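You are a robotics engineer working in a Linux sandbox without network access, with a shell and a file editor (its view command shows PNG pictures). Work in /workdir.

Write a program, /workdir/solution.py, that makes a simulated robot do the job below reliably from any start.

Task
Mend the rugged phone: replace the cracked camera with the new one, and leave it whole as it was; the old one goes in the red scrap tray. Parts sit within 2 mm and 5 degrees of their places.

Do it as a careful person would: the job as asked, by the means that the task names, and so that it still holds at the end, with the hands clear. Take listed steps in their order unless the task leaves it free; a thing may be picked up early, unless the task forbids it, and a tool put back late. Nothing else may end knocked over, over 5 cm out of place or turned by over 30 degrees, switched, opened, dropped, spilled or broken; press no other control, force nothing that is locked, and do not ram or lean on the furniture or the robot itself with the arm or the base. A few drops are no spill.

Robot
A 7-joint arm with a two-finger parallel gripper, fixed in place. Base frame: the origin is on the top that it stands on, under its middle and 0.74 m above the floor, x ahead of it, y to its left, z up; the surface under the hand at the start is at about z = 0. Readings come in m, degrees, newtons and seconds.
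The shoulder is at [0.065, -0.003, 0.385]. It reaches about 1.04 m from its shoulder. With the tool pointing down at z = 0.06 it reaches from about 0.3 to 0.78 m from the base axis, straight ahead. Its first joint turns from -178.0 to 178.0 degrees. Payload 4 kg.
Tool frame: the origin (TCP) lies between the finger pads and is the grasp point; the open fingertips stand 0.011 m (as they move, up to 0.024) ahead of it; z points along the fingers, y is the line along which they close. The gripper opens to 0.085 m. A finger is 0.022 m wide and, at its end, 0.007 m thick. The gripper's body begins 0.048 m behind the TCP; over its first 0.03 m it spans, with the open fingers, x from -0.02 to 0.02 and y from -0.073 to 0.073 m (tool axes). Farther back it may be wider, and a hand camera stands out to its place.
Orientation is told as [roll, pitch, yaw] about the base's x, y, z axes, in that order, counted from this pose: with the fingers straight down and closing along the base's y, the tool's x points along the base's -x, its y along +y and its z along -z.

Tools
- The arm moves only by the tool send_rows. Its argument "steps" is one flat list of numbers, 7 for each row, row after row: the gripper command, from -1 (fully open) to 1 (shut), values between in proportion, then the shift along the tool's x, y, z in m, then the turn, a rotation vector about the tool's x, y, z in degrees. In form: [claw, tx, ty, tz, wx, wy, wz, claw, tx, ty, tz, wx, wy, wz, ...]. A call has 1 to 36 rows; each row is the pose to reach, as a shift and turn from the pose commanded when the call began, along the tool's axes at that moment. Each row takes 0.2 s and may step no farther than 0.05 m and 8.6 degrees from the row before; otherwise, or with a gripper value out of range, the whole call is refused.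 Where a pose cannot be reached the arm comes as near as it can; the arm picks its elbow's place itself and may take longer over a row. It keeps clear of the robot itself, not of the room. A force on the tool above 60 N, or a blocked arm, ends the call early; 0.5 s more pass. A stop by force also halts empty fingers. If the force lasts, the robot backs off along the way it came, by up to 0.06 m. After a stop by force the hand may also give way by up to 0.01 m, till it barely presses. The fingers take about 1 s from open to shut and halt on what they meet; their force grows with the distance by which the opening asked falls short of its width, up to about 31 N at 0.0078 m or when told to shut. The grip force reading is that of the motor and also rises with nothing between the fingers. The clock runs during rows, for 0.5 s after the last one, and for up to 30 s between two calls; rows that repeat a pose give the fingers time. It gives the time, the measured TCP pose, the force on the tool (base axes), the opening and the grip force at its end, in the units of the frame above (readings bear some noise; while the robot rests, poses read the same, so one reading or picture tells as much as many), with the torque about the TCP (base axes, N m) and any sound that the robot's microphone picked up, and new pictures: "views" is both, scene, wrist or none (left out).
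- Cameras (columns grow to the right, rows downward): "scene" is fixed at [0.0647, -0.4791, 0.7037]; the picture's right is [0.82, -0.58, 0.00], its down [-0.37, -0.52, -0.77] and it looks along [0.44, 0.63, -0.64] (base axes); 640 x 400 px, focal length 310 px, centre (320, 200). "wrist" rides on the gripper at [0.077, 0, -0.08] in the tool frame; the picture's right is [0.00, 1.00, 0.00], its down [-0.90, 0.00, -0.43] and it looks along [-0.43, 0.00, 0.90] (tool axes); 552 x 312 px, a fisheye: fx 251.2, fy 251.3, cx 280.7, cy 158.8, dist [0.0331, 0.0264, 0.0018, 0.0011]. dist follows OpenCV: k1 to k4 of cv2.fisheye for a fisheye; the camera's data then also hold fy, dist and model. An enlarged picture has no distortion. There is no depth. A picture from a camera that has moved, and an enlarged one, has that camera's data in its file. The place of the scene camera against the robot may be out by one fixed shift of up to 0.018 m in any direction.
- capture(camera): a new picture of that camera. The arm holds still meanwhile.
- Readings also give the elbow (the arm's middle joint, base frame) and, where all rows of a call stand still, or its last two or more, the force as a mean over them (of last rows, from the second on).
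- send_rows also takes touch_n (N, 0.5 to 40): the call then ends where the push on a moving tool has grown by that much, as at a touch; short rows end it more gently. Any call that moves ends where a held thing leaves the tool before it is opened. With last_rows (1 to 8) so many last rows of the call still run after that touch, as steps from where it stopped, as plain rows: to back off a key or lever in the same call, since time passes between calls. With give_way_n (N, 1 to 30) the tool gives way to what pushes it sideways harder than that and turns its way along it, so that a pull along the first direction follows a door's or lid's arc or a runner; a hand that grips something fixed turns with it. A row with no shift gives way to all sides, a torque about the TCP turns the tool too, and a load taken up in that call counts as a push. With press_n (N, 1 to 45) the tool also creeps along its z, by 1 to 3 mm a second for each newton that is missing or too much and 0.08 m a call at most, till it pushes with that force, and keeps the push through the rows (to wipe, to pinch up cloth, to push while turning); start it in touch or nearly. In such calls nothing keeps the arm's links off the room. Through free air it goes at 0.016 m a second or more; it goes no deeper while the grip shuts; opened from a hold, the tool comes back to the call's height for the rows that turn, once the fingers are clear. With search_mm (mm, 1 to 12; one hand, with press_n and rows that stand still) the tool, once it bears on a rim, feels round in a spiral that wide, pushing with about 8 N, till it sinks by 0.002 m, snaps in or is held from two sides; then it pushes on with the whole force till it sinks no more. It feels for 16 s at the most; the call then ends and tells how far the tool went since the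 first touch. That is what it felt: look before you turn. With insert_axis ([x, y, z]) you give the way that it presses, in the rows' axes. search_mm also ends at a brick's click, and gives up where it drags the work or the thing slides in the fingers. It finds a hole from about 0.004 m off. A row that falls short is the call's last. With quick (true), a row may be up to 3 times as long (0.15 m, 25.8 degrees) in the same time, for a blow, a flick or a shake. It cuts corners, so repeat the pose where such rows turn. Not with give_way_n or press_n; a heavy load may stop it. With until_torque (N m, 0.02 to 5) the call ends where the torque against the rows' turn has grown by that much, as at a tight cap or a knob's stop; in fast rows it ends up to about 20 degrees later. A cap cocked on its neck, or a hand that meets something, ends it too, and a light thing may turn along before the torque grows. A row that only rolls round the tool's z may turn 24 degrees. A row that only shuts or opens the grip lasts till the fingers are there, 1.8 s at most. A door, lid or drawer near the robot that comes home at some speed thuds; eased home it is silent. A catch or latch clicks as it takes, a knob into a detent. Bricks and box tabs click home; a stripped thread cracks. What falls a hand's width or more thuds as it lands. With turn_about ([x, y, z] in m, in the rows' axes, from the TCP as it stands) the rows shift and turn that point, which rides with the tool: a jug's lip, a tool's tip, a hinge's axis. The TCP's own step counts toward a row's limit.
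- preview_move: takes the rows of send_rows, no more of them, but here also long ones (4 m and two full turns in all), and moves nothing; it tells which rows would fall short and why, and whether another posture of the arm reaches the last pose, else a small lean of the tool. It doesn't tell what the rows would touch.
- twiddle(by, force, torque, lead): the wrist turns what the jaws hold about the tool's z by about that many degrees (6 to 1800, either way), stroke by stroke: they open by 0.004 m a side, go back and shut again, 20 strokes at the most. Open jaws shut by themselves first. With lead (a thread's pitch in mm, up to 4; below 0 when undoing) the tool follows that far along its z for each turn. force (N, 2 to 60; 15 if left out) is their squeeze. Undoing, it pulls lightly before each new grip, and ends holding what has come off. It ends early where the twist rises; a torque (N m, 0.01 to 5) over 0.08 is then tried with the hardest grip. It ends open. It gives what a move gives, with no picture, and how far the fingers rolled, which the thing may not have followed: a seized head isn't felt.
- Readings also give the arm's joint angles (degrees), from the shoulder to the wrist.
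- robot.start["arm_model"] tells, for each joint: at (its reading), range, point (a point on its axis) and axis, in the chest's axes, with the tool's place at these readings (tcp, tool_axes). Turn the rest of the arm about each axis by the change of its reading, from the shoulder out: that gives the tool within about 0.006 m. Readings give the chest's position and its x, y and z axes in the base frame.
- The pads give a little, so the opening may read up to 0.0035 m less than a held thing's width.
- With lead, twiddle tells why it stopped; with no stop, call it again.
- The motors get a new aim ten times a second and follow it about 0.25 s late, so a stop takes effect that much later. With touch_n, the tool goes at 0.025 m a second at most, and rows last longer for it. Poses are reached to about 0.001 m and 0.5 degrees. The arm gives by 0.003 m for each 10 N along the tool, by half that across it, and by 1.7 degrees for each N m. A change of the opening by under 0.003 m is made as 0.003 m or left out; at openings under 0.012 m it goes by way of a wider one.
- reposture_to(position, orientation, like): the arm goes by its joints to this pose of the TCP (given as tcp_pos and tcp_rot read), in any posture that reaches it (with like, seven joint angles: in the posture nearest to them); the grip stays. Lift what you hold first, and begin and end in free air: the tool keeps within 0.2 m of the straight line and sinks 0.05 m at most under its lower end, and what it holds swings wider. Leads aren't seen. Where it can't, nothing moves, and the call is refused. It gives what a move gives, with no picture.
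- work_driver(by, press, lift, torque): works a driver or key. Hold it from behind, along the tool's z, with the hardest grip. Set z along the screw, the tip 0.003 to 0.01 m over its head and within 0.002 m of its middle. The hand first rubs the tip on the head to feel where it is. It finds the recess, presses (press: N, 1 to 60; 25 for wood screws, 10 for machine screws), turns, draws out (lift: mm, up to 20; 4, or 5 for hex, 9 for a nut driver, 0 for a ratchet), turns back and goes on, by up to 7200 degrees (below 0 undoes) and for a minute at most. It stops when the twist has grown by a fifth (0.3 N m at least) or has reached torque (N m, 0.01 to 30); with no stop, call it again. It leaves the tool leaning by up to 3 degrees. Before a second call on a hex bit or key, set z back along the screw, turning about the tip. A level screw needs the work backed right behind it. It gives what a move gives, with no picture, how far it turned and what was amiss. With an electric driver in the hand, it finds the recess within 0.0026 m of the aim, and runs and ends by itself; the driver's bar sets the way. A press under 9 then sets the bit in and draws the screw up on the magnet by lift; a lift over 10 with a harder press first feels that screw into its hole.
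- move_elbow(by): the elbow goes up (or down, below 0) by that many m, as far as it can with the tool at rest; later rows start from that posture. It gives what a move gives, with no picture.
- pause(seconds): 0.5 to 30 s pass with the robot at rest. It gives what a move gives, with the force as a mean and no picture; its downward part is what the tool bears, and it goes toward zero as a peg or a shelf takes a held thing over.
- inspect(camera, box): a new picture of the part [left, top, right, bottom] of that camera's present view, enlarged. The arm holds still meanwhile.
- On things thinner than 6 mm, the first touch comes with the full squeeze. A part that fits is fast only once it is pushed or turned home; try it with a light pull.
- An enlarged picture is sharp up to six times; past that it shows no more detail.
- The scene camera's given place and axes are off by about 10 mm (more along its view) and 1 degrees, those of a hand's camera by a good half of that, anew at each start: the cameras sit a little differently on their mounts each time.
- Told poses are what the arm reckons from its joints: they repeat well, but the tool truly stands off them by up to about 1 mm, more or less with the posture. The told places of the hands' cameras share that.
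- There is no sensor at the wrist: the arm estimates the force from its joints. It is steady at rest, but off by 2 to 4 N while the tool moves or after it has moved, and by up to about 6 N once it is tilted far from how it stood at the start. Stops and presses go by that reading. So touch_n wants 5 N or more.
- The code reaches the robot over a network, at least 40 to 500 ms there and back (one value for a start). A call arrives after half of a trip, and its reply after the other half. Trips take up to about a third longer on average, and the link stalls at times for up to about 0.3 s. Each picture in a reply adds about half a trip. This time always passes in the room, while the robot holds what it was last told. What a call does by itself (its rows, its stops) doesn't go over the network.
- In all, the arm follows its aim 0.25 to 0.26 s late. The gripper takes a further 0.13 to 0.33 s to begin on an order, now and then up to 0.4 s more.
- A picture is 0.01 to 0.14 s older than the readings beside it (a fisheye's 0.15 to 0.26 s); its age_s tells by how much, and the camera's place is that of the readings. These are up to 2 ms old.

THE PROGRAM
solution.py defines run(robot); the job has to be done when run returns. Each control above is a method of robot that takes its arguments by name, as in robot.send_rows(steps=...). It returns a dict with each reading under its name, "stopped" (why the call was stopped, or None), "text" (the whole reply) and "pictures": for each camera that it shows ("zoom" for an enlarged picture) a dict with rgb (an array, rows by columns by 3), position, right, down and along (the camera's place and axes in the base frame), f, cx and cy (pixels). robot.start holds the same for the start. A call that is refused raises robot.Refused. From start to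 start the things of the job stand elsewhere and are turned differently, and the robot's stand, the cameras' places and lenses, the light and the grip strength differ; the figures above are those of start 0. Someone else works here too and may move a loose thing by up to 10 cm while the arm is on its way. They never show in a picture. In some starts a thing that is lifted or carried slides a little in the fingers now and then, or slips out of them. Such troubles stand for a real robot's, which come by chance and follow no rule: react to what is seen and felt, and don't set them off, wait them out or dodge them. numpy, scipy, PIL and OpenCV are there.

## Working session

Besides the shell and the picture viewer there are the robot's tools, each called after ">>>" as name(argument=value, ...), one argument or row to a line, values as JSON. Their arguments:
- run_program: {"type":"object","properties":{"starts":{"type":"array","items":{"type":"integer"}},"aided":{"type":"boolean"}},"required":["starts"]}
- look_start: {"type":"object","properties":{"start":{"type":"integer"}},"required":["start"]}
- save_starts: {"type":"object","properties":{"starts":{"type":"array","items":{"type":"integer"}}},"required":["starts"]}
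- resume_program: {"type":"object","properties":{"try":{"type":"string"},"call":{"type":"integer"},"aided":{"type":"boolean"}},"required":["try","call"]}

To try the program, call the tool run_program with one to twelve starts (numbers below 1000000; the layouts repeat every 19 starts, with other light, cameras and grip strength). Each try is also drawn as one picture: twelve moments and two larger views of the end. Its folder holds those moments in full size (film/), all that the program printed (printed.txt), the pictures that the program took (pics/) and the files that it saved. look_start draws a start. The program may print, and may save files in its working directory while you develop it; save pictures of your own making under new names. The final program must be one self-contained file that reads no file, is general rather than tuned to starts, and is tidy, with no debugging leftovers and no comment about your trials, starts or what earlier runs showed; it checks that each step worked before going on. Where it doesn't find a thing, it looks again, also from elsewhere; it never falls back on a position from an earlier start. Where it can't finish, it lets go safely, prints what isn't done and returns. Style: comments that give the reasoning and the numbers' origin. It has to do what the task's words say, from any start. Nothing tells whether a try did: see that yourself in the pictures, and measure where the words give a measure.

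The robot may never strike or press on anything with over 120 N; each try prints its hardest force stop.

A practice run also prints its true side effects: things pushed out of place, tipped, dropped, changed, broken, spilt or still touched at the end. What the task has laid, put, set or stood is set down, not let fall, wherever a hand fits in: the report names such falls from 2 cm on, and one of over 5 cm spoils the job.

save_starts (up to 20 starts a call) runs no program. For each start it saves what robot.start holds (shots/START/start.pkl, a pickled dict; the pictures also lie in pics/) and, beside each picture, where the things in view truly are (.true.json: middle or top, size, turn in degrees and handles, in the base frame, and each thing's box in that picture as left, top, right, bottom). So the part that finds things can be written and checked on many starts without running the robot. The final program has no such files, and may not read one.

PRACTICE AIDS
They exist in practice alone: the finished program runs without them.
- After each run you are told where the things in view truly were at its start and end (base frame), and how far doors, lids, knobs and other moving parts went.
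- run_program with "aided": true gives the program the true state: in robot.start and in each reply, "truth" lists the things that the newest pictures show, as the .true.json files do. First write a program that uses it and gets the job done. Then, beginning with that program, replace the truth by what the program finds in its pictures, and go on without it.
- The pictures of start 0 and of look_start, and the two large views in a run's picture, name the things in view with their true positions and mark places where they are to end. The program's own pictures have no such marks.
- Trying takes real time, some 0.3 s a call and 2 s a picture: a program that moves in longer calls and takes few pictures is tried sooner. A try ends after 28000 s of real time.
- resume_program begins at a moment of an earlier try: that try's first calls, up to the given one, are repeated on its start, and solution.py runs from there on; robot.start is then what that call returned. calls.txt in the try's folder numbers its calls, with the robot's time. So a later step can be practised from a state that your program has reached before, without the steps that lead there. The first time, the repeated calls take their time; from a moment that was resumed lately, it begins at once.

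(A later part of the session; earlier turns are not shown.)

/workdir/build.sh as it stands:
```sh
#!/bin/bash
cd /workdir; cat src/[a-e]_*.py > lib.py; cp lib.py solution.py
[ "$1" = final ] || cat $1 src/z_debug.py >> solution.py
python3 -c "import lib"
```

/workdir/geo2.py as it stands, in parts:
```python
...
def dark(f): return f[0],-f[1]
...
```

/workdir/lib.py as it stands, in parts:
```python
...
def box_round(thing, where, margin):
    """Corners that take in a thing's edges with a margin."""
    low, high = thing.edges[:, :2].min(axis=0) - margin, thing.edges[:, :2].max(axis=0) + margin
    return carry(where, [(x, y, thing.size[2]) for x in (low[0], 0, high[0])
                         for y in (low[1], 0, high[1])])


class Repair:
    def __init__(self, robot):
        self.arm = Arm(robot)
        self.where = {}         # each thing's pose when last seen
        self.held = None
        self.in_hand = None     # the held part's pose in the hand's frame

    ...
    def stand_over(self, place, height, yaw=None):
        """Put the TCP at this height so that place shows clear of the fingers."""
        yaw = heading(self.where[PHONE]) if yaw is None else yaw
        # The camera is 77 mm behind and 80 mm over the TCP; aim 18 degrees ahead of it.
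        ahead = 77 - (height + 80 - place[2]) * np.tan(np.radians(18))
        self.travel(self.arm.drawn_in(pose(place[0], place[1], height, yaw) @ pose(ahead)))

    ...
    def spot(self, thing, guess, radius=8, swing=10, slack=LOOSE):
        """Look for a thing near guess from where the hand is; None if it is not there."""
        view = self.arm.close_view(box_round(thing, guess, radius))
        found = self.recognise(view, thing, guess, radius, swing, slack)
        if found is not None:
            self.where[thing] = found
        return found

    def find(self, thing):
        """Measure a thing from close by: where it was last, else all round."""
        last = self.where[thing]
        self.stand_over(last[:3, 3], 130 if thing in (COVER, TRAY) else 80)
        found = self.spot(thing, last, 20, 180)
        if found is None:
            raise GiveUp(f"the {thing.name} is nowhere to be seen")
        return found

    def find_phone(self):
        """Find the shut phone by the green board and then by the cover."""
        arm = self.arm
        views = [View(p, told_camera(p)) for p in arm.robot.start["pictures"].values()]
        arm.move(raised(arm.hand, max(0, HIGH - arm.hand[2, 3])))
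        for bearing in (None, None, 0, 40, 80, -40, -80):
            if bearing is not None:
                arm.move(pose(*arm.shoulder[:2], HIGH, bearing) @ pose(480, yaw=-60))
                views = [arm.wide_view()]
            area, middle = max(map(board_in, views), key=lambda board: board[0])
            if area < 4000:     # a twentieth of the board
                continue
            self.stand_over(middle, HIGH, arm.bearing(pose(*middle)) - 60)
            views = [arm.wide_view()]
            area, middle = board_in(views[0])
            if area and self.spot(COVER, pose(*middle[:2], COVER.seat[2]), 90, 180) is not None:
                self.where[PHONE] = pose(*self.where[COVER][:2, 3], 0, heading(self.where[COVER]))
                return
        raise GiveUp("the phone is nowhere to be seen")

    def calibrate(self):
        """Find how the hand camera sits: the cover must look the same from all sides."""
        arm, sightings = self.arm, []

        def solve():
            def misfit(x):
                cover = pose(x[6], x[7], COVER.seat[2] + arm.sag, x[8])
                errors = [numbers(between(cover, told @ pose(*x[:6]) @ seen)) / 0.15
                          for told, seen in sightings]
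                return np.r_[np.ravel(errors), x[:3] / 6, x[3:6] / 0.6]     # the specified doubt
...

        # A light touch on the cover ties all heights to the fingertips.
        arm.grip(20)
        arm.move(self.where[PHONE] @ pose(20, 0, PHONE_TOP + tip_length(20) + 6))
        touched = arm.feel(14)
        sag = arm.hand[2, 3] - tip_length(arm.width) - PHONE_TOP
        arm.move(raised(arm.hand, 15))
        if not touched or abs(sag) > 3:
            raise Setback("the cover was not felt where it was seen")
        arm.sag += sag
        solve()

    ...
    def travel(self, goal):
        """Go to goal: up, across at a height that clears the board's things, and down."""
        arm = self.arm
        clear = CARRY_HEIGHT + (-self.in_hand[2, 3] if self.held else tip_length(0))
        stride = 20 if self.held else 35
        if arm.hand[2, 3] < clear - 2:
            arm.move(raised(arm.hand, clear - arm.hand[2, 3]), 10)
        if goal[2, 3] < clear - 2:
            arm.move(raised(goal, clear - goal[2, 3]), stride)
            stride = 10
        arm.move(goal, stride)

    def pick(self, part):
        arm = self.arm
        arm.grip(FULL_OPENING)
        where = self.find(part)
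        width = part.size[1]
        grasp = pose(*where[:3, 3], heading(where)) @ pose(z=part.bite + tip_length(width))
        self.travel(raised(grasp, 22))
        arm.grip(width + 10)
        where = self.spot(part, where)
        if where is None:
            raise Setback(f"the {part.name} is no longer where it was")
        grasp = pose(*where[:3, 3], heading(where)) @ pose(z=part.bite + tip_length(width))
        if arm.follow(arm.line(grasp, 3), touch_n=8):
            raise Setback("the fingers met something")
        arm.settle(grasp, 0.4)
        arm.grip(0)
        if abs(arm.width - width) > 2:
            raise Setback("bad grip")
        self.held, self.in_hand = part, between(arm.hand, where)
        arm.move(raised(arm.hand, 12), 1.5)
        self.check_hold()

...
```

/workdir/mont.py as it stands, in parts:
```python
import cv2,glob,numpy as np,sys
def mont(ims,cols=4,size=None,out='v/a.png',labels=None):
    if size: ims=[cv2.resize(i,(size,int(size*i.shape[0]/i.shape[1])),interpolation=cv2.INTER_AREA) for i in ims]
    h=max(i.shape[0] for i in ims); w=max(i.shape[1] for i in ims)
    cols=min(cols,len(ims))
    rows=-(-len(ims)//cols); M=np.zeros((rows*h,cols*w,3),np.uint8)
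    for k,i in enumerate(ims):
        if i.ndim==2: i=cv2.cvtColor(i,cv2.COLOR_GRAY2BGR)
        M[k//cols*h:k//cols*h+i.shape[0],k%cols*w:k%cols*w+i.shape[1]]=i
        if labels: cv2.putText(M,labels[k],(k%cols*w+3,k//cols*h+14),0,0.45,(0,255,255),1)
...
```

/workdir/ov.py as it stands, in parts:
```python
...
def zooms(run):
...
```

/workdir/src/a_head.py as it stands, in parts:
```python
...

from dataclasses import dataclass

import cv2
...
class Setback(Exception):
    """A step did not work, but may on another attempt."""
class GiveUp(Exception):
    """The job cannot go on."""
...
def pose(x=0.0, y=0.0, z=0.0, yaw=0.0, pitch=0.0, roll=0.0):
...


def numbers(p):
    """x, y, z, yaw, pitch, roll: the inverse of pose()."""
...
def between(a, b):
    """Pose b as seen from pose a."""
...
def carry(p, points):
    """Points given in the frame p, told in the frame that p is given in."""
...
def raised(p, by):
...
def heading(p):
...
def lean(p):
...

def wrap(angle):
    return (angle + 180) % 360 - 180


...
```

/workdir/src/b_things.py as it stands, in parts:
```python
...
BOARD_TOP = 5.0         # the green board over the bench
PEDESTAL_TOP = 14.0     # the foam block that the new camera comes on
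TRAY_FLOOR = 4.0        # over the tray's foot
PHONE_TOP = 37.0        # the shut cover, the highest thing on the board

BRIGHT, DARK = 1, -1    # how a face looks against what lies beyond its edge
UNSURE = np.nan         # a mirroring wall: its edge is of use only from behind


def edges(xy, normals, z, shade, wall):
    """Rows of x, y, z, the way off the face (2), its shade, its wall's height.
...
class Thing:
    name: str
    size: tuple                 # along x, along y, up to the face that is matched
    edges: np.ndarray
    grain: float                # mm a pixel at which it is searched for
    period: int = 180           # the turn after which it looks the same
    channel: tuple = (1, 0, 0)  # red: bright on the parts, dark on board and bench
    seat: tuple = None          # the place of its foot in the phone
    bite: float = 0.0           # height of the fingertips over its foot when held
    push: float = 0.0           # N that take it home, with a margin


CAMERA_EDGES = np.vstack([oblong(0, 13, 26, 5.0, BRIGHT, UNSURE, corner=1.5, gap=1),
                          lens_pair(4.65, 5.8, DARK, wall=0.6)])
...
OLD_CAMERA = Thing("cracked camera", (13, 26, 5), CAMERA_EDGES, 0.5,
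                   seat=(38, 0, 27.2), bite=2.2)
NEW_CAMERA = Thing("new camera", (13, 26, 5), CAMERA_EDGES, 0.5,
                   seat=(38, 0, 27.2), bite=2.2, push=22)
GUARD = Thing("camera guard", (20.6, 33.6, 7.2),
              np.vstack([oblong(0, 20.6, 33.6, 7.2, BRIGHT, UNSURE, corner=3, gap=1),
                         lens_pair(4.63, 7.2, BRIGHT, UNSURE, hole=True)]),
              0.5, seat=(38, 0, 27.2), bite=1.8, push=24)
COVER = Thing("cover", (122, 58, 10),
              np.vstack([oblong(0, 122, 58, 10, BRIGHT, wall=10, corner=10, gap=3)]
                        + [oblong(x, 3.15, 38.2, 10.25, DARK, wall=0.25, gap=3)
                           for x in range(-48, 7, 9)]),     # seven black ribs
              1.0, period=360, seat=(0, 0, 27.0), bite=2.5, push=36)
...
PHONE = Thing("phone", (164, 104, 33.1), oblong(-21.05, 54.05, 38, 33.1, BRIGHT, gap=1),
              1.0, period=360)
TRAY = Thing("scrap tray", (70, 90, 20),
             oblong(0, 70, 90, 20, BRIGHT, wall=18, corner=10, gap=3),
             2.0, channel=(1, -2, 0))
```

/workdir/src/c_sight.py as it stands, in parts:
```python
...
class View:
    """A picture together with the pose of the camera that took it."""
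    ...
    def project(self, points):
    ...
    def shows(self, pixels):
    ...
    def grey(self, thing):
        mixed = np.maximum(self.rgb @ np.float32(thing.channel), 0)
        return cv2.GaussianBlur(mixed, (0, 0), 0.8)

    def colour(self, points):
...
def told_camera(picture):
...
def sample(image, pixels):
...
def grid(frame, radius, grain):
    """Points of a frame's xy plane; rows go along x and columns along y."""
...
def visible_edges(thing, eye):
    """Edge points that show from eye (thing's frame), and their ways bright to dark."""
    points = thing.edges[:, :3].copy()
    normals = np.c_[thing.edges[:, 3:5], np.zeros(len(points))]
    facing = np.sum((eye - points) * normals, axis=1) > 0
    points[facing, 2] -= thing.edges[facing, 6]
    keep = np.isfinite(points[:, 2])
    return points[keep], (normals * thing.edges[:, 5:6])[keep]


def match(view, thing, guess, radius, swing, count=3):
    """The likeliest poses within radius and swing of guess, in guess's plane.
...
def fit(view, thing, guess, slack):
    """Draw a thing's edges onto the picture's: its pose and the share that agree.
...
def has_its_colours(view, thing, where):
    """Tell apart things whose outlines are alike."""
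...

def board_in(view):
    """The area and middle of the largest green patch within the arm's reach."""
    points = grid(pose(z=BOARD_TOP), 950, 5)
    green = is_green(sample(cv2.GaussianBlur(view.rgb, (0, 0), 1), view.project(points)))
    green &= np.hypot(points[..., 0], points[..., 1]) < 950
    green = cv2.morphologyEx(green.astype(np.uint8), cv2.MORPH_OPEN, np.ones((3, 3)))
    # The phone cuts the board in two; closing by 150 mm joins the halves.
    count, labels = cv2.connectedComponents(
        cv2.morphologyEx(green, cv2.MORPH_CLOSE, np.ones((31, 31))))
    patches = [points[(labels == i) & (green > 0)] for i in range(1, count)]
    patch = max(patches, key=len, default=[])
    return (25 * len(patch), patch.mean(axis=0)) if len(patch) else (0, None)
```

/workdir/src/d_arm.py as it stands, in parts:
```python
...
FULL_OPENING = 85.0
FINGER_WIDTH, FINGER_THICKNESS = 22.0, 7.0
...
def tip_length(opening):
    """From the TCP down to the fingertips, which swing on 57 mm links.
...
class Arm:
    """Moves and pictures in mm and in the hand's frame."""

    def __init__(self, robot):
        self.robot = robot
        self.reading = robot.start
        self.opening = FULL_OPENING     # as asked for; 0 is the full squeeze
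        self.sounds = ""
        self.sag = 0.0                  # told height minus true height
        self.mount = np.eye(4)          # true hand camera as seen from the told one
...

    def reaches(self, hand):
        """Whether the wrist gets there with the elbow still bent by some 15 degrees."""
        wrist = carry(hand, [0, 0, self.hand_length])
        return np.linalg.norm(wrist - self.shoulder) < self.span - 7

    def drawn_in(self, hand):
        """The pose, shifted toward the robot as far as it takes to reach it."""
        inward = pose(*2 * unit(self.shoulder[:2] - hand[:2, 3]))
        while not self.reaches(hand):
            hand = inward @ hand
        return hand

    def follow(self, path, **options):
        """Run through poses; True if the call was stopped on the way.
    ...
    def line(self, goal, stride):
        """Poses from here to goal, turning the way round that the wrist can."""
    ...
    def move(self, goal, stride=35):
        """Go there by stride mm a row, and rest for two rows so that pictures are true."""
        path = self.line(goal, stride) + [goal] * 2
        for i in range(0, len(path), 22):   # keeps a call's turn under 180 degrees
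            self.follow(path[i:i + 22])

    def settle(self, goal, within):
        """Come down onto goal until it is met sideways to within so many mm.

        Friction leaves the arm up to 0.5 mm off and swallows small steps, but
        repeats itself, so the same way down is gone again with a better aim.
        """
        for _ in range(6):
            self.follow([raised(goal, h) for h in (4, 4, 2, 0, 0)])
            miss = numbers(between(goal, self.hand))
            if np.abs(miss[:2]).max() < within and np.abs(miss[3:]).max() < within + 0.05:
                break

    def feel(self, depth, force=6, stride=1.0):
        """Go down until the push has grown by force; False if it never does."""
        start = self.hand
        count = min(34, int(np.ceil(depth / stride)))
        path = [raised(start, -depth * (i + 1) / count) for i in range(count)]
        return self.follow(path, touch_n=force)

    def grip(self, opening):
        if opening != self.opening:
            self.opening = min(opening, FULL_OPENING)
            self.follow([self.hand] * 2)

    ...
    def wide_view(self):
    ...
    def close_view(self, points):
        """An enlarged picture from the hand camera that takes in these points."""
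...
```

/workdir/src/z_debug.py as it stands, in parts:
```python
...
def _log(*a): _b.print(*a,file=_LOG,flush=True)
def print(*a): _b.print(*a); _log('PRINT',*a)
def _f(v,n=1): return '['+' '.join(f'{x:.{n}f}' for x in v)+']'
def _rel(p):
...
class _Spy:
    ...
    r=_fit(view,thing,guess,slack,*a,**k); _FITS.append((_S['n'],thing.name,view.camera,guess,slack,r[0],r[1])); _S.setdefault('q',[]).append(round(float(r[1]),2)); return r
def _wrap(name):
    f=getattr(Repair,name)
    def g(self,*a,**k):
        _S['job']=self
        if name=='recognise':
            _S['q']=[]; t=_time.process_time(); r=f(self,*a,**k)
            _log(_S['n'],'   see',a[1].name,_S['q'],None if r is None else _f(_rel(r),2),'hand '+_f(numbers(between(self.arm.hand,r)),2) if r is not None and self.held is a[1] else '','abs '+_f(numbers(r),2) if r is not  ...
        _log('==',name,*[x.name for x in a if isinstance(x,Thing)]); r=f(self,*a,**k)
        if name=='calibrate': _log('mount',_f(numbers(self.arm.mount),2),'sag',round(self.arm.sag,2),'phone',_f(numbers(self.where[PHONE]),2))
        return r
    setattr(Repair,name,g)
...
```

```bash
cd /workdir && python3 - <<'EOF'
import re
def sub(f,a,b):
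    s=open(f).read(); assert s.count(a)==1,(f,a,s.count(a)); open(f,'w').write(s.replace(a,b))
f='src/b_things.py'
sub(f,"UNSURE = np.nan         # a mirroring wall: its edge is of use only from behind\n","")
s=open(f).read().replace("BRIGHT, UNSURE,","BRIGHT,"); open(f,'w').write(s)
sub(f,"PEDESTAL_TOP = 14.0     # the foam block that the new camera comes on\nTRAY_FLOOR = 4.0        # over the tray's foot\n","")
sub(f,"    channel: tuple = (1, 0, 0)  # red: bright on the parts, dark on board and bench\n","    blocks: tuple = None        # its shape, if no box: x, length, width, top of each step\n")
sub(f,"              1.0, period=360)\nTRAY","""              1.0, period=360,      # holder, clamps, body, battery, camera frame:
              blocks=((0, 164, 104, 19), (0, 148, 44, 24.5), (0, 122, 58, 27.2),
                      (-21, 61, 45, 33.1), (38, 16.8, 29.8, 28.7)))
TRAY""")
sub(f,"2.0, channel=(1, -2, 0))","2.0, blocks=((0, 70, 90, 20), (0, 62, 82, 4)))      # rim, floor")
f='src/c_sight.py'
sub(f,"""        mixed = np.maximum(self.rgb @ np.float32(thing.channel), 0)
        return cv2.GaussianBlur(mixed, (0, 0), 0.8)
""",'''        """Red, which is bright on the parts and dark on board and bench."""
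        red, green, _ = cv2.split(cv2.GaussianBlur(self.rgb, (0, 0), 0.8))
        # The tray's walls shade one another, so it goes by hue alone.
        return 150 * (red - green) / (red + green + 10) if thing is TRAY else red
''')
sub(f,'''"""Edge points that show from eye (thing's frame), and their ways bright to dark."""''','''"""Edge points as they show from eye (thing's frame), and their ways bright to dark."""''')
sub(f,"""    keep = np.isfinite(points[:, 2])
    return points[keep], (normals * thing.edges[:, 5:6])[keep]
""","""    return points, normals * thing.edges[:, 5:6]
""")
sub(f,'''def board_in(view):''','''def is_bare(view, points):
    """Which points of a grid lie on plain board or bench: both have little red."""
    pixels = view.project(points)
    logs = np.log(np.maximum(sample(cv2.GaussianBlur(view.rgb, (0, 0), 1.2), pixels), 0) + 10)
    hue = logs - logs.mean(axis=2, keepdims=True)   # stays the same in a shadow
    step = cv2.morphologyEx(hue, cv2.MORPH_GRADIENT, np.ones((3, 3))).max(axis=2)
    return view.shows(pixels) & (hue[..., 0] < 0) & (step < 0.12)


def board_in(view):''')
f='src/d_arm.py'
s=open(f).read()
a=s.index("    def settle("); b=s.index("    def feel(")
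open(f,'w').write(s[:a]+s[b:])
sub(f,'''    def reaches(self, hand):
        """Whether the wrist gets there with the elbow still bent by some 15 degrees."""
        wrist = carry(hand, [0, 0, self.hand_length])
        return np.linalg.norm(wrist - self.shoulder) < self.span - 7

    def drawn_in(self, hand):''','''    def reaches(self, hand, spare=12):
        """Whether the wrist gets there; 12 mm to spare keep the elbow bent by 20 degrees."""
        wrist = carry(hand, [0, 0, self.hand_length])
        return np.linalg.norm(wrist - self.shoulder) < self.span - spare

    def drawn_in(self, hand, spare=12):''')
sub(f,"while not self.reaches(hand):","while not self.reaches(hand, spare):")
sub(f,"        path = self.line(goal, stride) + [goal] * 2\n","        path = [self.drawn_in(hand, 4) for hand in self.line(goal, stride)] + [goal] * 2\n")
sub(f,"""        if opening != self.opening:
            self.opening = min(opening, FULL_OPENING)
""","""        if opening != self.opening:
            self.opening = min(opening, FULL_OPENING)
""")
sub('src/a_head.py',"from dataclasses import dataclass\n","from dataclasses import dataclass, replace\nfrom itertools import product\n")
sub('src/a_head.py',"def wrap(angle):",'''def level(p):
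    return pose(*p[:3, 3], heading(p))


def wrap(angle):''')
EOF
cat > src/e_job.py <<'EOF'
# --------------------------------------------------------------------- bench

CARRY_HEIGHT = 42.0     # of whatever hangs lowest: clears the 37 mm of the shut phone
HIGH = 300.0            # a TCP height that clears the 265 mm leaflets
FLAT, LOOSE = (0.5, 0.2), (4.0, 5.0)    # slack of a fit: known support, or not
GOOD_FIT = 0.6


def box_round(thing, where, margin):
    """Corners that take in a thing's edges with a margin."""
    low, high = thing.edges[:, :2].min(axis=0) - margin, thing.edges[:, :2].max(axis=0) + margin
    return carry(where, [(x, y, thing.size[2]) for x in (low[0], 0, high[0])
                         for y in (low[1], 0, high[1])])


def corners(thing, where):
    return carry(where, np.array(list(product((-0.5, 0.5), (-0.5, 0.5), (0, 1)))) * thing.size)


def recognise(view, thing, guess, radius, swing, slack, outline=None):
    """A thing's pose, if it shows near guess. outline stands in for a half hidden one."""
    outline = outline or thing
    fits = [fit(view, outline, p, slack) for p in match(view, outline, guess, radius, swing)]
    fits = [f for f in fits if f[1] > GOOD_FIT and has_its_colours(view, thing, f[0])]
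    return max(fits, key=lambda f: f[1])[0] if fits else None


class Bench:
    """Knows where the things are, and moves the hand about to find that out."""

    def __init__(self, robot):
        self.arm = Arm(robot)
        self.where = {}         # each thing's pose when last seen
        self.held = None
        self.in_hand = None     # the held part's pose in the hand's frame
        self.overview = None

    def seat(self, part):
        return self.where[PHONE] @ pose(*part.seat)

    def ground(self, points, without):
        """The height of the known things under these points, 0 where there is none."""
        highest = np.zeros(points.shape[:-1])
        for thing, where in self.where.items():
            if thing is not without:
                local, height = carry(np.linalg.inv(level(where)), points), 0
                for x, length, width, top in thing.blocks or [(0, *thing.size)]:
                    inside = np.all(np.abs(local[..., :2] - [x, 0]) < [length / 2, width / 2], -1)
                    height = np.where(inside, where[2, 3] + top, height)
                highest = np.maximum(highest, height)
        return highest

    def lowest(self, hand):
        """The height of the fingertips or of the held part, whichever is lower."""
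        points = [(x, 0, -tip_length(0)) for x in (-FINGER_WIDTH / 2, FINGER_WIDTH / 2)]
        if self.held:
            points += list(corners(self.held, self.in_hand))
        return carry(hand, points)[:, 2].min()

    def travel(self, goal):
        """Go to goal: up, across at a height that clears the board's things, and down."""
        arm = self.arm
        rise, descent = (CARRY_HEIGHT - self.lowest(hand) for hand in (arm.hand, goal))
        if rise > 1.5:
            arm.move(raised(arm.hand, rise), 10)
        arm.move(raised(goal, max(descent, 0)), 20 if self.held else 35)
        if descent > 1.5:
            arm.move(goal, 10)

    def stand_over(self, place, height, yaw):
        """Put the TCP at this height so that place shows clear of the fingers."""
        # The camera is 77 mm behind and 80 mm over the TCP; aim 18 degrees ahead of it.
        ahead = 77 - (height + 80 - place[2]) * np.tan(np.radians(18))
        self.travel(self.arm.drawn_in(pose(place[0], place[1], height, yaw) @ pose(ahead)))

    def spot(self, thing, guess, radius=8, swing=10, rises=(0,)):
        """Look for a thing near guess from where the hand is; None if it is not there."""
        view = self.arm.close_view(box_round(thing, guess, radius))
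        for rise in rises:
            found = recognise(view, thing, raised(guess, rise), radius, swing,
                              FLAT if thing in (PHONE, TRAY) else LOOSE)
            if found is not None:
                self.where[thing] = found if thing.seat else level(found)
                return self.where[thing]
        return None

    def find(self, thing):
        """Measure a thing from close by: where it was last, else wherever a search shows it."""
        phone, last = self.where[PHONE], self.where.get(thing)
        swing = 80 if thing is PHONE else 180   # its label looks the same from both ends

        def close_look(guess, yaw):
            self.stand_over(guess[:3, 3], 80 if max(thing.size) < 50 else 130, yaw)
            return self.spot(thing, guess, 25, swing, (0, -8, 8))

        self.arm.grip(FULL_OPENING)
        fields = [phone @ pose(x, y, BOARD_TOP) for x in (20, -190) for y in (120, -120)]
        for yaw in heading(phone) + np.array([0, -80, 60]):
            if last is not None and close_look(last, yaw) is not None:
                return self.where[thing]
            for field in fields if last is None else [level(last)] + fields:
                self.stand_over(field[:3, 3], 200, yaw)
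                rough = self.spot(thing, field, 130, swing, (0, 18, -18))
                if rough is not None and close_look(rough, yaw) is not None:
                    return self.where[thing]
        raise GiveUp(f"the {thing.name} is nowhere to be seen")

    def find_phone(self):
        """Find the shut phone by the green board and then by the cover."""
        arm = self.arm
        views = [View(p, told_camera(p)) for p in arm.robot.start["pictures"].values()]
        arm.grip(FULL_OPENING)
        arm.move(raised(arm.hand, max(0, HIGH - arm.hand[2, 3])))
        for bearing in (None, None, 0, 40, 80, -40, -80):
            if bearing is not None:
                arm.move(pose(*arm.shoulder[:2], HIGH, bearing) @ pose(480, yaw=-60))
                views = [arm.wide_view()]
            area, middle = max(map(board_in, views), key=lambda board: board[0])
            if area < 4000:     # a twentieth of the board
                continue
            self.stand_over(middle, HIGH, arm.bearing(pose(*middle)) - 60)
            views = [arm.wide_view()]
            area, middle = board_in(views[0])
            if area and self.spot(COVER, pose(*middle[:2], COVER.seat[2]), 90, 180) is not None:
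                self.where[PHONE] = pose(*self.where[COVER][:2, 3], 0, heading(self.where[COVER]))
                return
        raise GiveUp("the phone is nowhere to be seen")

    def calibrate(self):
        """Find how the hand camera sits: the cover must look the same from all sides."""
        arm, sightings = self.arm, []

        def solve():
            def misfit(x):
                cover = pose(x[6], x[7], COVER.seat[2] + arm.sag, x[8])
                errors = [numbers(between(cover, told @ pose(*x[:6]) @ seen)) / 0.15
                          for told, seen in sightings]
                return np.r_[np.ravel(errors), x[:3] / 6, x[3:6] / 0.6]     # the specified doubt

            best = least_squares(misfit, np.r_[np.zeros(6), numbers(self.where[PHONE])[[0, 1, 3]]])
            arm.mount = pose(*best.x[:6])
            self.where[PHONE] = pose(best.x[6], best.x[7], 0, best.x[8])
            self.where[COVER] = self.seat(COVER)
            return 0.15 * np.abs(best.fun).max()

        # Turns show the camera's place on the hand, shifts the way it points.
        for x, y, z, yaw in ((-20, 0, 170, 0), (0, -30, 100, -80), (-10, -10, 85, -160),
                             (0, -60, 85, 0), (15, 0, 80, 0)):
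            arm.move(arm.drawn_in(self.where[PHONE] @ pose(x, y, z, yaw)))
            view = arm.close_view(box_round(COVER, self.seat(COVER), 22))
            for rise in (0, -8, 8):
                cover = recognise(view, COVER, raised(self.seat(COVER), rise), 30, 6, LOOSE)
                if cover is not None:
                    sightings.append((told_camera(view.picture), between(view.camera, cover)))
                    solve()
                    break
        if len(sightings) < 4 or solve() > 2:
            raise Setback("the cover did not look the same from all sides")

        # A light touch on the cover ties all heights to the fingertips.
        arm.grip(20)
        arm.move(self.where[PHONE] @ pose(20, 0, PHONE_TOP + tip_length(20) + 6))
        touched = arm.feel(12)
        sag = arm.hand[2, 3] - tip_length(arm.width) - PHONE_TOP
        if not touched or abs(sag) > 3:
            raise Setback("the cover was not felt where it was seen")
        arm.move(raised(arm.hand, 15))
        arm.sag += sag
        solve()

    def survey(self):
        """Get to know the phone, the new camera, the tray and the bare places."""
        self.find_phone()
        self.calibrate()
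        self.find(NEW_CAMERA)
        self.find(TRAY)
        phone = self.where[PHONE]   # the leaflet stands at its camera's end
        self.stand_over(carry(phone, [-125, -30, 0]), 250, heading(phone))
        self.overview = self.arm.wide_view()

    def bare_places(self, part):
        """Places with room for a part and the fingers, the nearest to the hand first."""
        arm, phone, cell = self.arm, self.where[PHONE], 4
        points = grid(raised(phone, BOARD_TOP), 320, cell)
        bare = is_bare(self.overview, points) & (self.ground(points, part) == 0)
        room = np.ones([int(side + 50) // cell | 1 for side in part.size[:2]])
        points = points[cv2.erode(bare.astype(np.uint8), room, borderValue=0) > 0]
        last = []
        for point in sorted(points, key=lambda p: np.linalg.norm(p - arm.hand[:3, 3])):
            place = pose(*point, heading(phone))
            if (arm.reaches(raised(place, 30), 40) and np.hypot(*point[:2]) > 340
                    and all(np.linalg.norm(point - other) > 60 for other in last)):
                last.append(point)
                yield place


# ----------------------------------------------------------------------- job

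GAP = 8.0               # by which the fingers open wider than a part
ATTEMPTS = 8


class Repair(Bench):
    """The handling of the parts."""

    def __init__(self, robot):
        super().__init__(robot)
        self.failed_grips = []

    def grasp(self, part, turn, pitch, shift):
        """For one way of gripping a part: the hand's pose, the width, the pads' area."""
        where = self.where[part]
        frame = (where if lean(where) > 5 else level(where)) @ pose(yaw=turn)
        length, width = part.size[1::-1] if turn % 180 else part.size[:2]
        tips = frame @ pose(shift, 0, part.bite, 0, pitch)
        outward = width / 2 + np.linspace(0.5, GAP / 2 + FINGER_THICKNESS + 1, 7)
        soles = carry(tips, list(product(np.linspace(-1, 1, 9) * (FINGER_WIDTH / 2 + 1),
                                         np.r_[-outward, outward], [0])))
        floor = np.maximum(self.ground(soles, part), corners(part, where)[:, 2].min())
        tips = raised(tips, max(0, (floor + 0.7 - soles[:, 2]).max()))
        steps = np.linspace(0.025, 0.975, 20)
        side = carry(between(tips, frame),
                     list(product((steps - 0.5) * length, [0], steps * part.size[2])))
        covered = np.mean((np.abs(side[:, 0]) < FINGER_WIDTH / 2) & (side[:, 2] > 0))
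        return tips @ pose(z=tip_length(width)), width, covered * length * part.size[2]

    def best_grip(self, part):
        """Upright, in the middle and across the phone, unless reach or room forbid."""
        def cost(grip):
            turn, pitch, shift = grip
            hand, width, area = self.grasp(part, *grip)
            if width + GAP > FULL_OPENING or not self.arm.reaches(hand):
                return np.inf
            # In mm2 of pad, of which 30 hold a camera well.
            return (-min(area, 30) + 6 * bool(turn % 180 or pitch) + 0.3 * (abs(pitch) + abs(shift))
                    + abs(wrap(heading(hand) - heading(self.where[PHONE]))) / 90
                    + 8 * sum(turn % 180 == t % 180 for t, _, _ in self.failed_grips)
                    + 8 * self.failed_grips.count(grip))

        # A positive pitch lifts the hand camera away from the bench.
        grip = min(product((0, 180, 90, -90), (0, 8, 14, 20, 28, 36), (0, 5, -5, 10, -10)), key=cost)
        if cost(grip) == np.inf:
            raise GiveUp(f"the {part.name} is out of reach")
        return grip

    def pick(self, part):
        """Take a part from wherever it is and lift it clear."""
        arm = self.arm
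        self.find(part)
        grip = self.best_grip(part)
        hand, width, _ = self.grasp(part, *grip)
        self.travel(raised(hand, max(20, CARRY_HEIGHT - self.lowest(hand))))
        arm.grip(width + GAP)
        if self.spot(part, self.where[part]) is None:
            raise Setback(f"the {part.name} is no longer where it was")
        hand = self.grasp(part, *grip)[0]
        self.failed_grips.append(grip)
        arm.follow(arm.line(raised(hand, 12), 4) + [raised(hand, h) for h in (9, 6, 3, 0)], touch_n=8)
        if arm.hand[2, 3] > hand[2, 3] + 1.5:
            raise Setback(f"the fingers did not get down beside the {part.name}")
        arm.grip(0)
        if abs(arm.width - width) > 3.5:
            arm.grip(width + GAP)
            raise Setback(f"the fingers did not close on the {part.name}")
        self.held, self.in_hand = part, between(arm.hand, self.where[part])
        arm.move(raised(arm.hand, 12), 2)
        self.check_hold()
        self.failed_grips.clear()

    def check_hold(self):
        """Measure the part in the fingers, where it may have slid."""
        arm, part = self.arm, self.held
        guess = arm.hand @ self.in_hand
        x, y, _ = np.abs(carry(self.in_hand, part.edges[:, :3])).T
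        # The pads give and so hide the edges that they press on.
        outline = replace(part, edges=part.edges[(x > FINGER_WIDTH / 2 + 2) | (y < arm.width / 2 - 1.7)])
        view = arm.close_view(box_round(part, guess, 8))
        for pitch in (0, 15, -15, 30, -30):
            swung = arm.hand @ pose(*self.in_hand[:3, 3], 0, pitch) @ pose(*-self.in_hand[:3, 3])
            found = recognise(view, part, swung @ self.in_hand, 10, 3, LOOSE, outline)
            if found is not None:
                self.where[part], self.in_hand = found, between(arm.hand, found)
                return
        raise Setback(f"the {part.name} does not show in the fingers")

    def hand_for(self, place):
        return place @ np.linalg.inv(self.in_hand)

    def lower_onto(self, place, doubt):
        """Bring the held part down till it touches; how far over place that was."""
        arm = self.arm
        self.travel(raised(self.hand_for(place), CARRY_HEIGHT - place[2, 3]))
        self.check_hold()
        if not arm.follow(arm.line(raised(self.hand_for(place), 5), 3), touch_n=7):
            if not arm.feel(10 + doubt):
                raise Setback(f"the {self.held.name} found no support")
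        return (arm.hand @ self.in_hand)[2, 3] - place[2, 3]

    def let_go(self):
        self.where[self.held] = self.arm.hand @ self.in_hand
        self.held = None
        self.arm.grip(self.arm.width + GAP)
        self.arm.move(raised(self.arm.hand, 22), 8)

    def put_down(self):
        """Lay the held part on a bare place."""
        part = self.held
        for place in self.bare_places(part):
            if self.lower_onto(place, BOARD_TOP) < 3:   # else something has been put there
                self.let_go()
                return
        raise GiveUp(f"there is no room for the {part.name}")

    def recover(self):
        """After a setback: note a part that has fallen, and get the hand clear."""
        arm = self.arm
        if self.held and arm.width < 3:
            fallen = level(arm.hand @ self.in_hand)
            fallen[2, 3] = max(BOARD_TOP, self.ground(fallen[:3, 3], self.held))
            self.where[self.held], self.held = fallen, None
        arm.move(raised(arm.hand, max(0, CARRY_HEIGHT - self.lowest(arm.hand))), 5)

    def take_off(self, part):
        self.where.setdefault(part, self.seat(part))
        if not self.held:
            self.pick(part)
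        self.put_down()
        if self.spot(part, self.where[part]) is None:
            raise Setback(f"the {part.name} does not lie where it was put")

    def scrap(self, part):
        def in_tray():
            return np.all(np.abs(between(self.where[TRAY], self.where[part])[:3, 3]) < [30, 40, 12])

        self.where.setdefault(part, self.seat(part))
        if not self.held:
            self.find(TRAY)
            self.find(part)
            if in_tray():
                return
            self.pick(part)
        floor = raised(self.where[TRAY], TRAY.blocks[1][3])
        self.travel(raised(self.hand_for(floor @ pose(55)), CARRY_HEIGHT - floor[2, 3]))
        if self.spot(TRAY, self.where[TRAY], 15, 20) is None:
            self.put_down()
            raise Setback("the scrap tray is no longer where it was")
        if abs(self.lower_onto(raised(self.where[TRAY], TRAY.blocks[1][3]), BOARD_TOP)) > 8:
            raise Setback(f"the {part.name} did not get down to the tray's floor")
        self.let_go()
        if self.spot(part, self.where[part]) is None or not in_tray():
            raise Setback(f"the {part.name} does not show in the tray")

    def held_true(self):
        x, _, _, yaw, _, _ = numbers(self.in_hand)
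        return lean(self.in_hand) < 6 and abs(wrap(2 * yaw)) < 20 and abs(x) < 8

    def snapped(self):
        return self.arm.sounds.rfind("snap") > self.arm.sounds.rfind("pop")

    def proud(self, part):
        """How far a part that lies in its seat stands over its home."""
        found = self.spot(part, self.where[part])
        off = np.inf if found is None else numbers(between(self.seat(part), found))
        if np.any(np.abs(off) > [1.8, 1.8, 3, 4, 6, 6]):
            raise Setback(f"the {part.name} does not lie in its seat")
        return off[2]

    def fit_in(self, part):
        arm = self.arm
        if not self.held:
            self.pick(part)
        if not self.held_true():
            self.put_down()
            self.pick(part)
        # Wait beside the phone, so that its label shows.
        beside = self.seat(part) @ pose(y=-65 if part is COVER else 0, z=CARRY_HEIGHT - part.seat[2])
        self.travel(self.hand_for(beside))
        if self.spot(PHONE, self.where[PHONE]) is None:
            self.put_down()
            self.find(PHONE)
            raise Setback("the phone is no longer where it was")
        arm.sounds = ""
        if abs(self.lower_onto(self.seat(part), 0)) > 3.5:
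            raise Setback(f"the {part.name} did not enter its seat")
        # The fingers slide at about 28 N, so a stiffer part is pressed from on top.
        arm.feel(20, part.push if part.push < 26 else 10)
        self.let_go()
        self.proud(part)
        if not self.snapped():
            arm.grip(min(part.size[1] - 14, 25))
            arm.move(self.seat(part) @ pose(z=part.size[2] + tip_length(arm.width) + 5))
            arm.feel(30, part.push)
            arm.move(raised(arm.hand, 20), 8)
            arm.grip(FULL_OPENING)
            if self.proud(part) > 0.6 and not self.snapped():
                raise Setback(f"the {part.name} did not snap home")

    def persist(self, step, *parts):
        for attempt in range(ATTEMPTS):
            try:
                if attempt:
                    self.recover()
                return step(*parts)
            except Setback as why:
                print(f"Once more, since {why}.")
        raise GiveUp(f"{ATTEMPTS} attempts failed")

    def withdraw(self):
        self.recover()
        if self.held:
            self.arm.feel(CARRY_HEIGHT + 10)
            self.let_go()
        self.arm.move(self.arm.drawn_in(raised(level(self.arm.hand), 100)))


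def run(robot):
    job = Repair(robot)
    steps = [("finding the phone and its parts", job.survey),
             ("taking off the cover", job.take_off, COVER),
             ("taking off the guard", job.take_off, GUARD),
             ("scrapping the cracked camera", job.scrap, OLD_CAMERA),
             ("fitting the new camera", job.fit_in, NEW_CAMERA),
             ("refitting the guard", job.fit_in, GUARD),
             ("refitting the cover", job.fit_in, COVER)]
    try:
        while steps:
            job.persist(*steps[0][1:])
            print(f"Done: {steps.pop(0)[0]}.")
    except (GiveUp, robot.Refused) as why:
        print(f"Stopping, since {why}. Not done: {', '.join(step[0] for step in steps)}.")
    try:
        job.withdraw()
    except (Setback, robot.Refused) as why:
        print(f"The hand may not be clear, since {why}.")
EOF
python3 - <<'EOF'
f='/workdir/src/z_debug.py'
s=open(f).read()
a=s.index("def _wrap(name):")
s=s[:a]+'''_recognise=recognise
def recognise(view,thing,*a,**k):
    self=_S['job']; _S['q']=[]; t=_time.process_time(); r=_recognise(view,thing,*a,**k)
    _log(_S['n'],'   see',thing.name,_S['q'],None if r is None else _f(_rel(r),2),'hand '+_f(numbers(between(self.arm.hand,r)),2) if r is not None and self.held is thing else '',f'r{a[1]} {_time.process_time()-t:.1f}s'); return r
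def _wrap(name):
    f=getattr(Repair,name)
    def g(self,*a,**k):
        _S['job']=self
        _log('==',name,*[x.name for x in a if isinstance(x,Thing)]); r=f(self,*a,**k)
        if name=='calibrate': _log('mount',_f(numbers(self.arm.mount),2),'sag',round(self.arm.sag,2),'phone',_f(numbers(self.where[PHONE]),2))
        if name=='survey': _pk.dump((self.overview.picture,self.overview.camera,{t.name:p for t,p in self.where.items()}),open('survey.pkl','wb'))
        if name in('best_grip','lower_onto','proud'): _log('   ->',name,np.round(r,2))
        return r
    setattr(Repair,name,g)
for _n in 'survey find_phone calibrate pick find take_off scrap fit_in put_down let_go recover best_grip lower_onto proud press withdraw turn_over nudge'.split():
    if hasattr(Repair,_n): _wrap(_n)
_run=run
def run(robot):
    try: _run(_Spy(robot))
    except Exception: _log(_tb.format_exc()); raise
    finally: _pk.dump(_FITS,open('fits.pkl','wb'))
'''
open(f,'w').write(s)
EOF
./build.sh
```

```text
(no output)
```

>>> run_program(
  starts=[9,6,14],
  aided=true,
)

```text
start 9: the program ran to its end; ended at 371 s after 194 calls; force stops 0; side effects: none; picture: runs/014_start9/film.png
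truly, at the start (base frame, m): clamped phone middle [0.668, 0.33, 0.019], turned -124.0 degrees; new camera middle [0.764, 0.391, 0.017], turned -124.0 degrees; camera guard middle [0.699, 0.308, 0.031], turned -124.0 degrees; rugged cover middle [0.668, 0.33, 0.032], turned -124.0 degrees; scrap top [0.616, 0.183, 0.009], turned -124.0 degrees; red scrap tray middle [0.616, 0.183, 0.015], turned -124.0 degrees; green job board middle [0.668, 0.33, 0.007], turned -124.0 degrees; long battery middle [0.483, 0.054, 0.016], turned -135.0 degrees; new screen middle [0.378, 0.053, 0.016], turned -135.0 degrees; parts board middle [0.417, -0.011, 0.007], turned -135.0 degrees
truly, at the end (base frame, m): clamped phone middle [0.669, 0.33, 0.019], turned -124.0 degrees; new camera middle [0.7, 0.309, 0.03], turned -124.0 degrees; camera guard middle [0.701, 0.309, 0.031], turned -125.0 degrees; rugged cover middle [0.669, 0.33, 0.032], turned -124.0 degrees; cracked camera middle [0.617, 0.185, 0.012], turned -125.0 degrees; scrap top [0.617, 0.183, 0.009], turned -124.0 degrees; green job board middle [0.669, 0.33, 0.007], turned -124.0 degrees; red scrap tray middle [0.617, 0.183, 0.015], turned -124.0 degrees; leaflet middle [0.863, 0.11, 0.133], turned -144.0 degrees; long battery middle [0.483, 0.054, 0.016], turned -135.0 degrees; new screen middle [0.378, 0.053, 0.016], turned -135.0 degrees
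Done: finding the phone and its parts.
Done: taking off the cover.
Done: taking off the guard.
Done: scrapping the cracked camera.
Done: fitting the new camera.
Done: refitting the guard.
Done: refitting the cover.

start 6: the program ran to its end; ended at 245 s after 171 calls; force stops 0; side effects: none; picture: runs/014_start6/film.png
truly, at the start (base frame, m): clamped phone middle [0.569, 0.261, 0.019], turned -129.0 degrees; new camera middle [0.669, 0.316, 0.017], turned -129.0 degrees; rugged cover middle [0.569, 0.261, 0.032], turned -129.0 degrees; scrap top [0.507, 0.119, 0.009], turned -129.0 degrees; green job board middle [0.569, 0.261, 0.007], turned -129.0 degrees; red scrap tray middle [0.507, 0.119, 0.015], turned -129.0 degrees; new screen middle [0.272, 0.018, 0.016], turned -135.0 degrees; long battery middle [0.377, 0.019, 0.016], turned -135.0 degrees
truly, at the end (base frame, m): clamped phone middle [0.57, 0.262, 0.019], turned -128.0 degrees; new camera middle [0.599, 0.238, 0.03], turned -128.0 degrees; camera guard middle [0.599, 0.238, 0.031], turned -128.0 degrees; rugged cover middle [0.57, 0.262, 0.032], turned -128.0 degrees; cracked camera middle [0.506, 0.12, 0.012], turned -129.0 degrees; scrap top [0.507, 0.119, 0.009], turned -128.0 degrees; green job board middle [0.569, 0.262, 0.007], turned -128.0 degrees; red scrap tray middle [0.507, 0.119, 0.015], turned -128.0 degrees; leaflet middle [0.78, 0.089, 0.133], turned -133.0 degrees; long battery middle [0.377, 0.019, 0.016], turned -135.0 degrees; new screen middle [0.272, 0.018, 0.016], turned -135.0 degrees; red silicone pad middle [0.376, -0.086, 0.017], turned -135.0 degrees; parts board middle [0.311, -0.047, 0.007], turned -135.0 degrees
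Done: finding the phone and its parts.
Done: taking off the cover.
Done: taking off the guard.
Done: scrapping the cracked camera.
Done: fitting the new camera.
Done: refitting the guard.
Done: refitting the cover.

start 14: the program ran to its end; ended at 221 s after 134 calls; force stops 0; side effects: none; picture: runs/014_start14/film.png
truly, at the start (base frame, m): clamped phone middle [0.601, -0.238, 0.019], turned -178.0 degrees; new camera middle [0.707, -0.28, 0.017], turned -178.0 degrees; camera guard middle [0.602, -0.276, 0.031], turned -178.0 degrees; rugged cover middle [0.601, -0.238, 0.032], turned -178.0 degrees; cracked camera middle [0.602, -0.276, 0.03], turned -178.0 degrees; scrap top [0.745, -0.187, 0.009], turned 16.0 degrees; green job board middle [0.601, -0.238, 0.007], turned -178.0 degrees; red scrap tray middle [0.745, -0.187, 0.015], turned 16.0 degrees
truly, at the end (base frame, m): clamped phone middle [0.601, -0.238, 0.019], turned -178.0 degrees; new camera middle [0.707, -0.28, 0.017], turned -178.0 degrees; camera guard middle [0.602, -0.276, 0.031], turned -178.0 degrees; rugged cover middle [0.489, -0.242, 0.01], turned -178.0 degrees; cracked camera middle [0.602, -0.276, 0.03], turned -178.0 degrees; scrap top [0.745, -0.186, 0.009], turned 16.0 degrees; green job board middle [0.601, -0.238, 0.007], turned -178.0 degrees; red scrap tray middle [0.745, -0.186, 0.015], turned 16.0 degrees; leaflet middle [0.553, -0.511, 0.133], turned -178.0 degrees; long battery middle [0.28, -0.253, 0.016], turned 180.0 degrees; red silicone pad middle [0.205, -0.327, 0.017], turned 180.0 degrees; new screen middle [0.205, -0.18, 0.016], turned 180.0 degrees
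Done: finding the phone and its parts.
Done: taking off the cover.
Once more, since the fingers did not close on the camera guard.
Once more, since the fingers did not close on the camera guard.
Once more, since the fingers did not close on the camera guard.
Once more, since the fingers did not close on the camera guard.
Once more, since the fingers did not close on the camera guard.
Once more, since the fingers did not close on the camera guard.
Once more, since the fingers did not close on the camera guard.
Once more, since the fingers did not close on the camera guard.
Stopping, since 8 attempts failed. Not done: taking off the guard, scrapping the cracked camera, fitting the new camera, refitting the guard, refitting the cover.
```

```bash
cd /workdir && sed -n '/== take_off cover/,$p' runs/014_start14/log.txt | cut -c1-200 | head -n 62; python3 -c "
from ov import *
print(zooms('runs/014_start14').keys())"
```

```text
== take_off cover
== pick cover
== find cover
32 send 9  t 52.0 [17.4 0.3 129.8 0.0 0.1 0.2] F [-1.9, 0.7, -1.7] w 85.1 j4,7 71.7 124.9   
33    see cover [0.94, 0.74, 0.74] [-0.21 -0.25 26.89 -0.00 -0.20 -0.05]  r25 0.6s
== best_grip cover
   -> best_grip [0 0 0]
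34 send 4  t 54.1 [-0.5 -0.9 73.1 0.0 0.1 -0.0] F [-4.0, -0.5, -1.9] w 85.1 j4,7 74.5 123.7   
35 send 2  t 55.5 [-0.5 -1.0 73.1 0.0 0.1 -0.0] F [-3.9, -0.6, -1.8] w 66.3 j4,7 74.5 123.7   
36    see cover [0.84, 0.74, 0.75] [0.05 -0.32 27.07 0.00 -0.02 -0.08]  r8 0.1s
37 send 7 {'touch_n': 8} t 57.6 [0.1 0.0 52.8 0.0 0.1 -0.0] F [-2.3, 1.5, -0.8] w 66.3 j4,7 74.1 123.7   
38 send 2  t 59.2 [0.1 0.9 53.3 0.0 0.1 0.1] F [0.2, 1.6, -0.9] w 58.0 j4,7 74.0 123.7   
39 send 9  t 61.6 [0.2 0.4 65.2 0.0 0.1 -0.3] F [-1.7, 1.6, -3.1] w 58.0 j4,7 73.7 123.3  HEARD pop 
40    see cover [0.82, 0.67, 0.71] [0.23 -1.12 38.72 -0.02 -0.02 -0.41] hand [0.11 -1.39 -26.48 -0.07 -0.12 -0.11] r10 0.1s
== put_down
== lower_onto
41 send 3  t 63.0 [-0.1 0.0 68.5 0.0 0.1 -0.3] F [-2.0, 2.0, -1.1] w 58.0 j4,7 73.9 123.3   
42 send 8  t 65.1 [-0.3 -110.4 68.2 0.0 0.0 0.2] F [-1.0, 0.2, -1.3] w 58.0 j4,7 97.4 131.0   
43    see cover [0.84, 0.65, 0.68] [-0.04 -111.32 41.72 -0.04 -0.08 0.06] hand [0.26 -0.97 -26.47 -0.09 -0.08 -0.14] r10 0.1s
44 send 11 {'touch_n': 7} t 68.1 [-0.1 -111.1 36.1 0.0 0.1 0.2] F [0.9, 0.4, 1.5] w 58.0 j4,7 97.1 131.0   
45 send 15 {'touch_n': 6} t 70.2 [-0.3 -111.2 31.3 0.0 0.1 0.1] F [-2.4, 1.0, 2.3] w 58.0 j4,7 97.0 131.0 stopped in row 8: the force on the tool changed   
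   -> lower_onto -0.18
== let_go
46 send 2  t 71.8 [-0.4 -111.2 31.2 0.0 0.1 0.1] F [-2.3, 0.8, 1.9] w 65.9 j4,7 97.0 131.0   
47 send 5  t 73.4 [0.5 -111.3 53.3 0.0 0.1 0.1] F [-1.9, 0.3, -0.2] w 65.9 j4,7 97.3 130.5   
48    see cover [0.87, 0.77, 0.72] [-0.35 -112.28 4.87 -0.05 -0.04 0.00]  r8 0.1s
PRINT Done: taking off the cover.
== take_off camera guard
== pick camera guard
== find camera guard
49 send 2  t 74.9 [0.4 -111.3 53.1 0.0 0.1 0.1] F [-1.8, 0.5, -0.2] w 84.7 j4,7 97.3 130.5   
50 send 4  t 76.3 [0.3 -111.4 66.0 0.0 0.1 0.1] F [-1.2, 0.2, -1.6] w 84.7 j4,7 97.4 130.2   
51 send 6  t 78.0 [71.8 -0.3 80.9 0.0 0.1 0.1] F [-1.6, 1.0, -0.8] w 84.7 j4,7 64.6 127.8   
52    see camera guard [0.9, 0.37, 0.39] [37.82 -0.56 27.22 -0.03 0.05 0.04]  r25 0.2s
== best_grip camera guard
   -> best_grip [0 0 0]
53 send 3  t 79.6 [37.7 -0.7 76.3 -0.3 -0.2 0.2] F [-0.1, 0.0, -1.5] w 84.7 j4,7 70.1 125.0   
54 send 2  t 81.4 [37.7 -0.8 76.1 -0.4 -0.2 0.2] F [0.1, 0.1, -1.6] w 41.6 j4,7 70.1 125.0   
55    see camera guard [0.85, 0.36, 0.37] [37.89 -0.29 27.19 -0.08 -0.04 0.01]  r8 0.1s
56 send 6 {'touch_n': 8} t 83.3 [37.5 0.2 57.2 0.2 -0.2 -0.4] F [0.4, 1.1, 1.9] w 41.6 j4,7 69.1 125.1   
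57 send 2  t 84.9 [38.3 0.5 58.2 0.1 0.2 -0.2] F [1.0, 0.4, 1.9] w 0.0 j4,7 68.8 125.4   
58 send 2  t 86.6 [38.2 0.2 57.3 0.1 0.2 -0.2] F [-1.9, 2.2, 0.3] w 42.0 j4,7 68.9 125.4   
PRINT Once more, since the fingers did not close on the camera guard.
== recover
59 send 4  t 88.0 [38.2 0.3 65.7 0.1 0.2 -0.2] F [-1.6, 2.2, -0.6] w 42.0 j4,7 69.0 125.3   
== take_off camera guard
== pick camera guard
== find camera guard
60 send 2  t 89.8 [38.2 0.3 65.6 0.1 0.2 -0.2] F [-1.6, 2.2, -0.5] w 85.1 j4,7 69.0 125.3   
61 send 4  t 91.1 [71.6 -0.8 79.8 -0.3 0.0 -0.2] F [-1.2, 2.5, 0.5] w 85.1 j4,7 64.5 126.8   
62    see camera guard [0.73, 0.42, 0.37] [38.05 -0.36 27.33 0.17 -0.40 0.06]  r25 0.2s
== best_grip camera guard
   -> best_grip [-90   0   0]
63 send 14  t 94.9 [38.1 -0.1 77.8 -89.6 0.3 0.0] F [-3.1, -0.3, -0.4] w 85.1 j4,7 70.5 50.1   
64 send 2  t 96.8 [38.2 0.0 78.1 -89.6 0.3 0.0] F [-2.9, -0.4, -0.4] w 28.3 j4,7 70.5 50.1   
65    see camera guard [0.68, 0.23, 0.15] [37.96 -0.22 26.82 -0.00 -0.20 -0.17]  r8 0.1s
66 send 7 {'touch_n': 8} t 99.0 [37.7 -0.8 57.9 -90.1 -0.2 0.0] F [-2.3, 0.0, -0.1] w 28.3 j4,7 70.0 49.6   
67 send 2  t 100.5 [37.7 -0.9 58.2 -90.1 -0.1 0.0] F [-1.9, 1.0, -0.3] w 0.0 j4,7 70.0 49.6   
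68 send 2  t 102.1 [37.6 -0.9 58.1 -90.1 -0.1 0.0] F [-1.5, 0.8, -1.9] w 28.9 j4,7 70.0 49.6   
PRINT Once more, since the fingers did not close on the camera guard.
== recover
69 send 4  t 103.5 [38.0 -0.5 65.9 -90.1 -0.1 0.0] F [-1.9, 0.4, -1.8] w 28.9 j4,7 70.0 49.4   
dict_keys([5, 7, 9, 11, 14, 16, 23, 25, 27, 29, 33, 36, 40, 43, 48, 52, 55, 62, 65, 72, 76, 84, 88, 96, 99, 106, 109, 116, 119, 126, 129])
```

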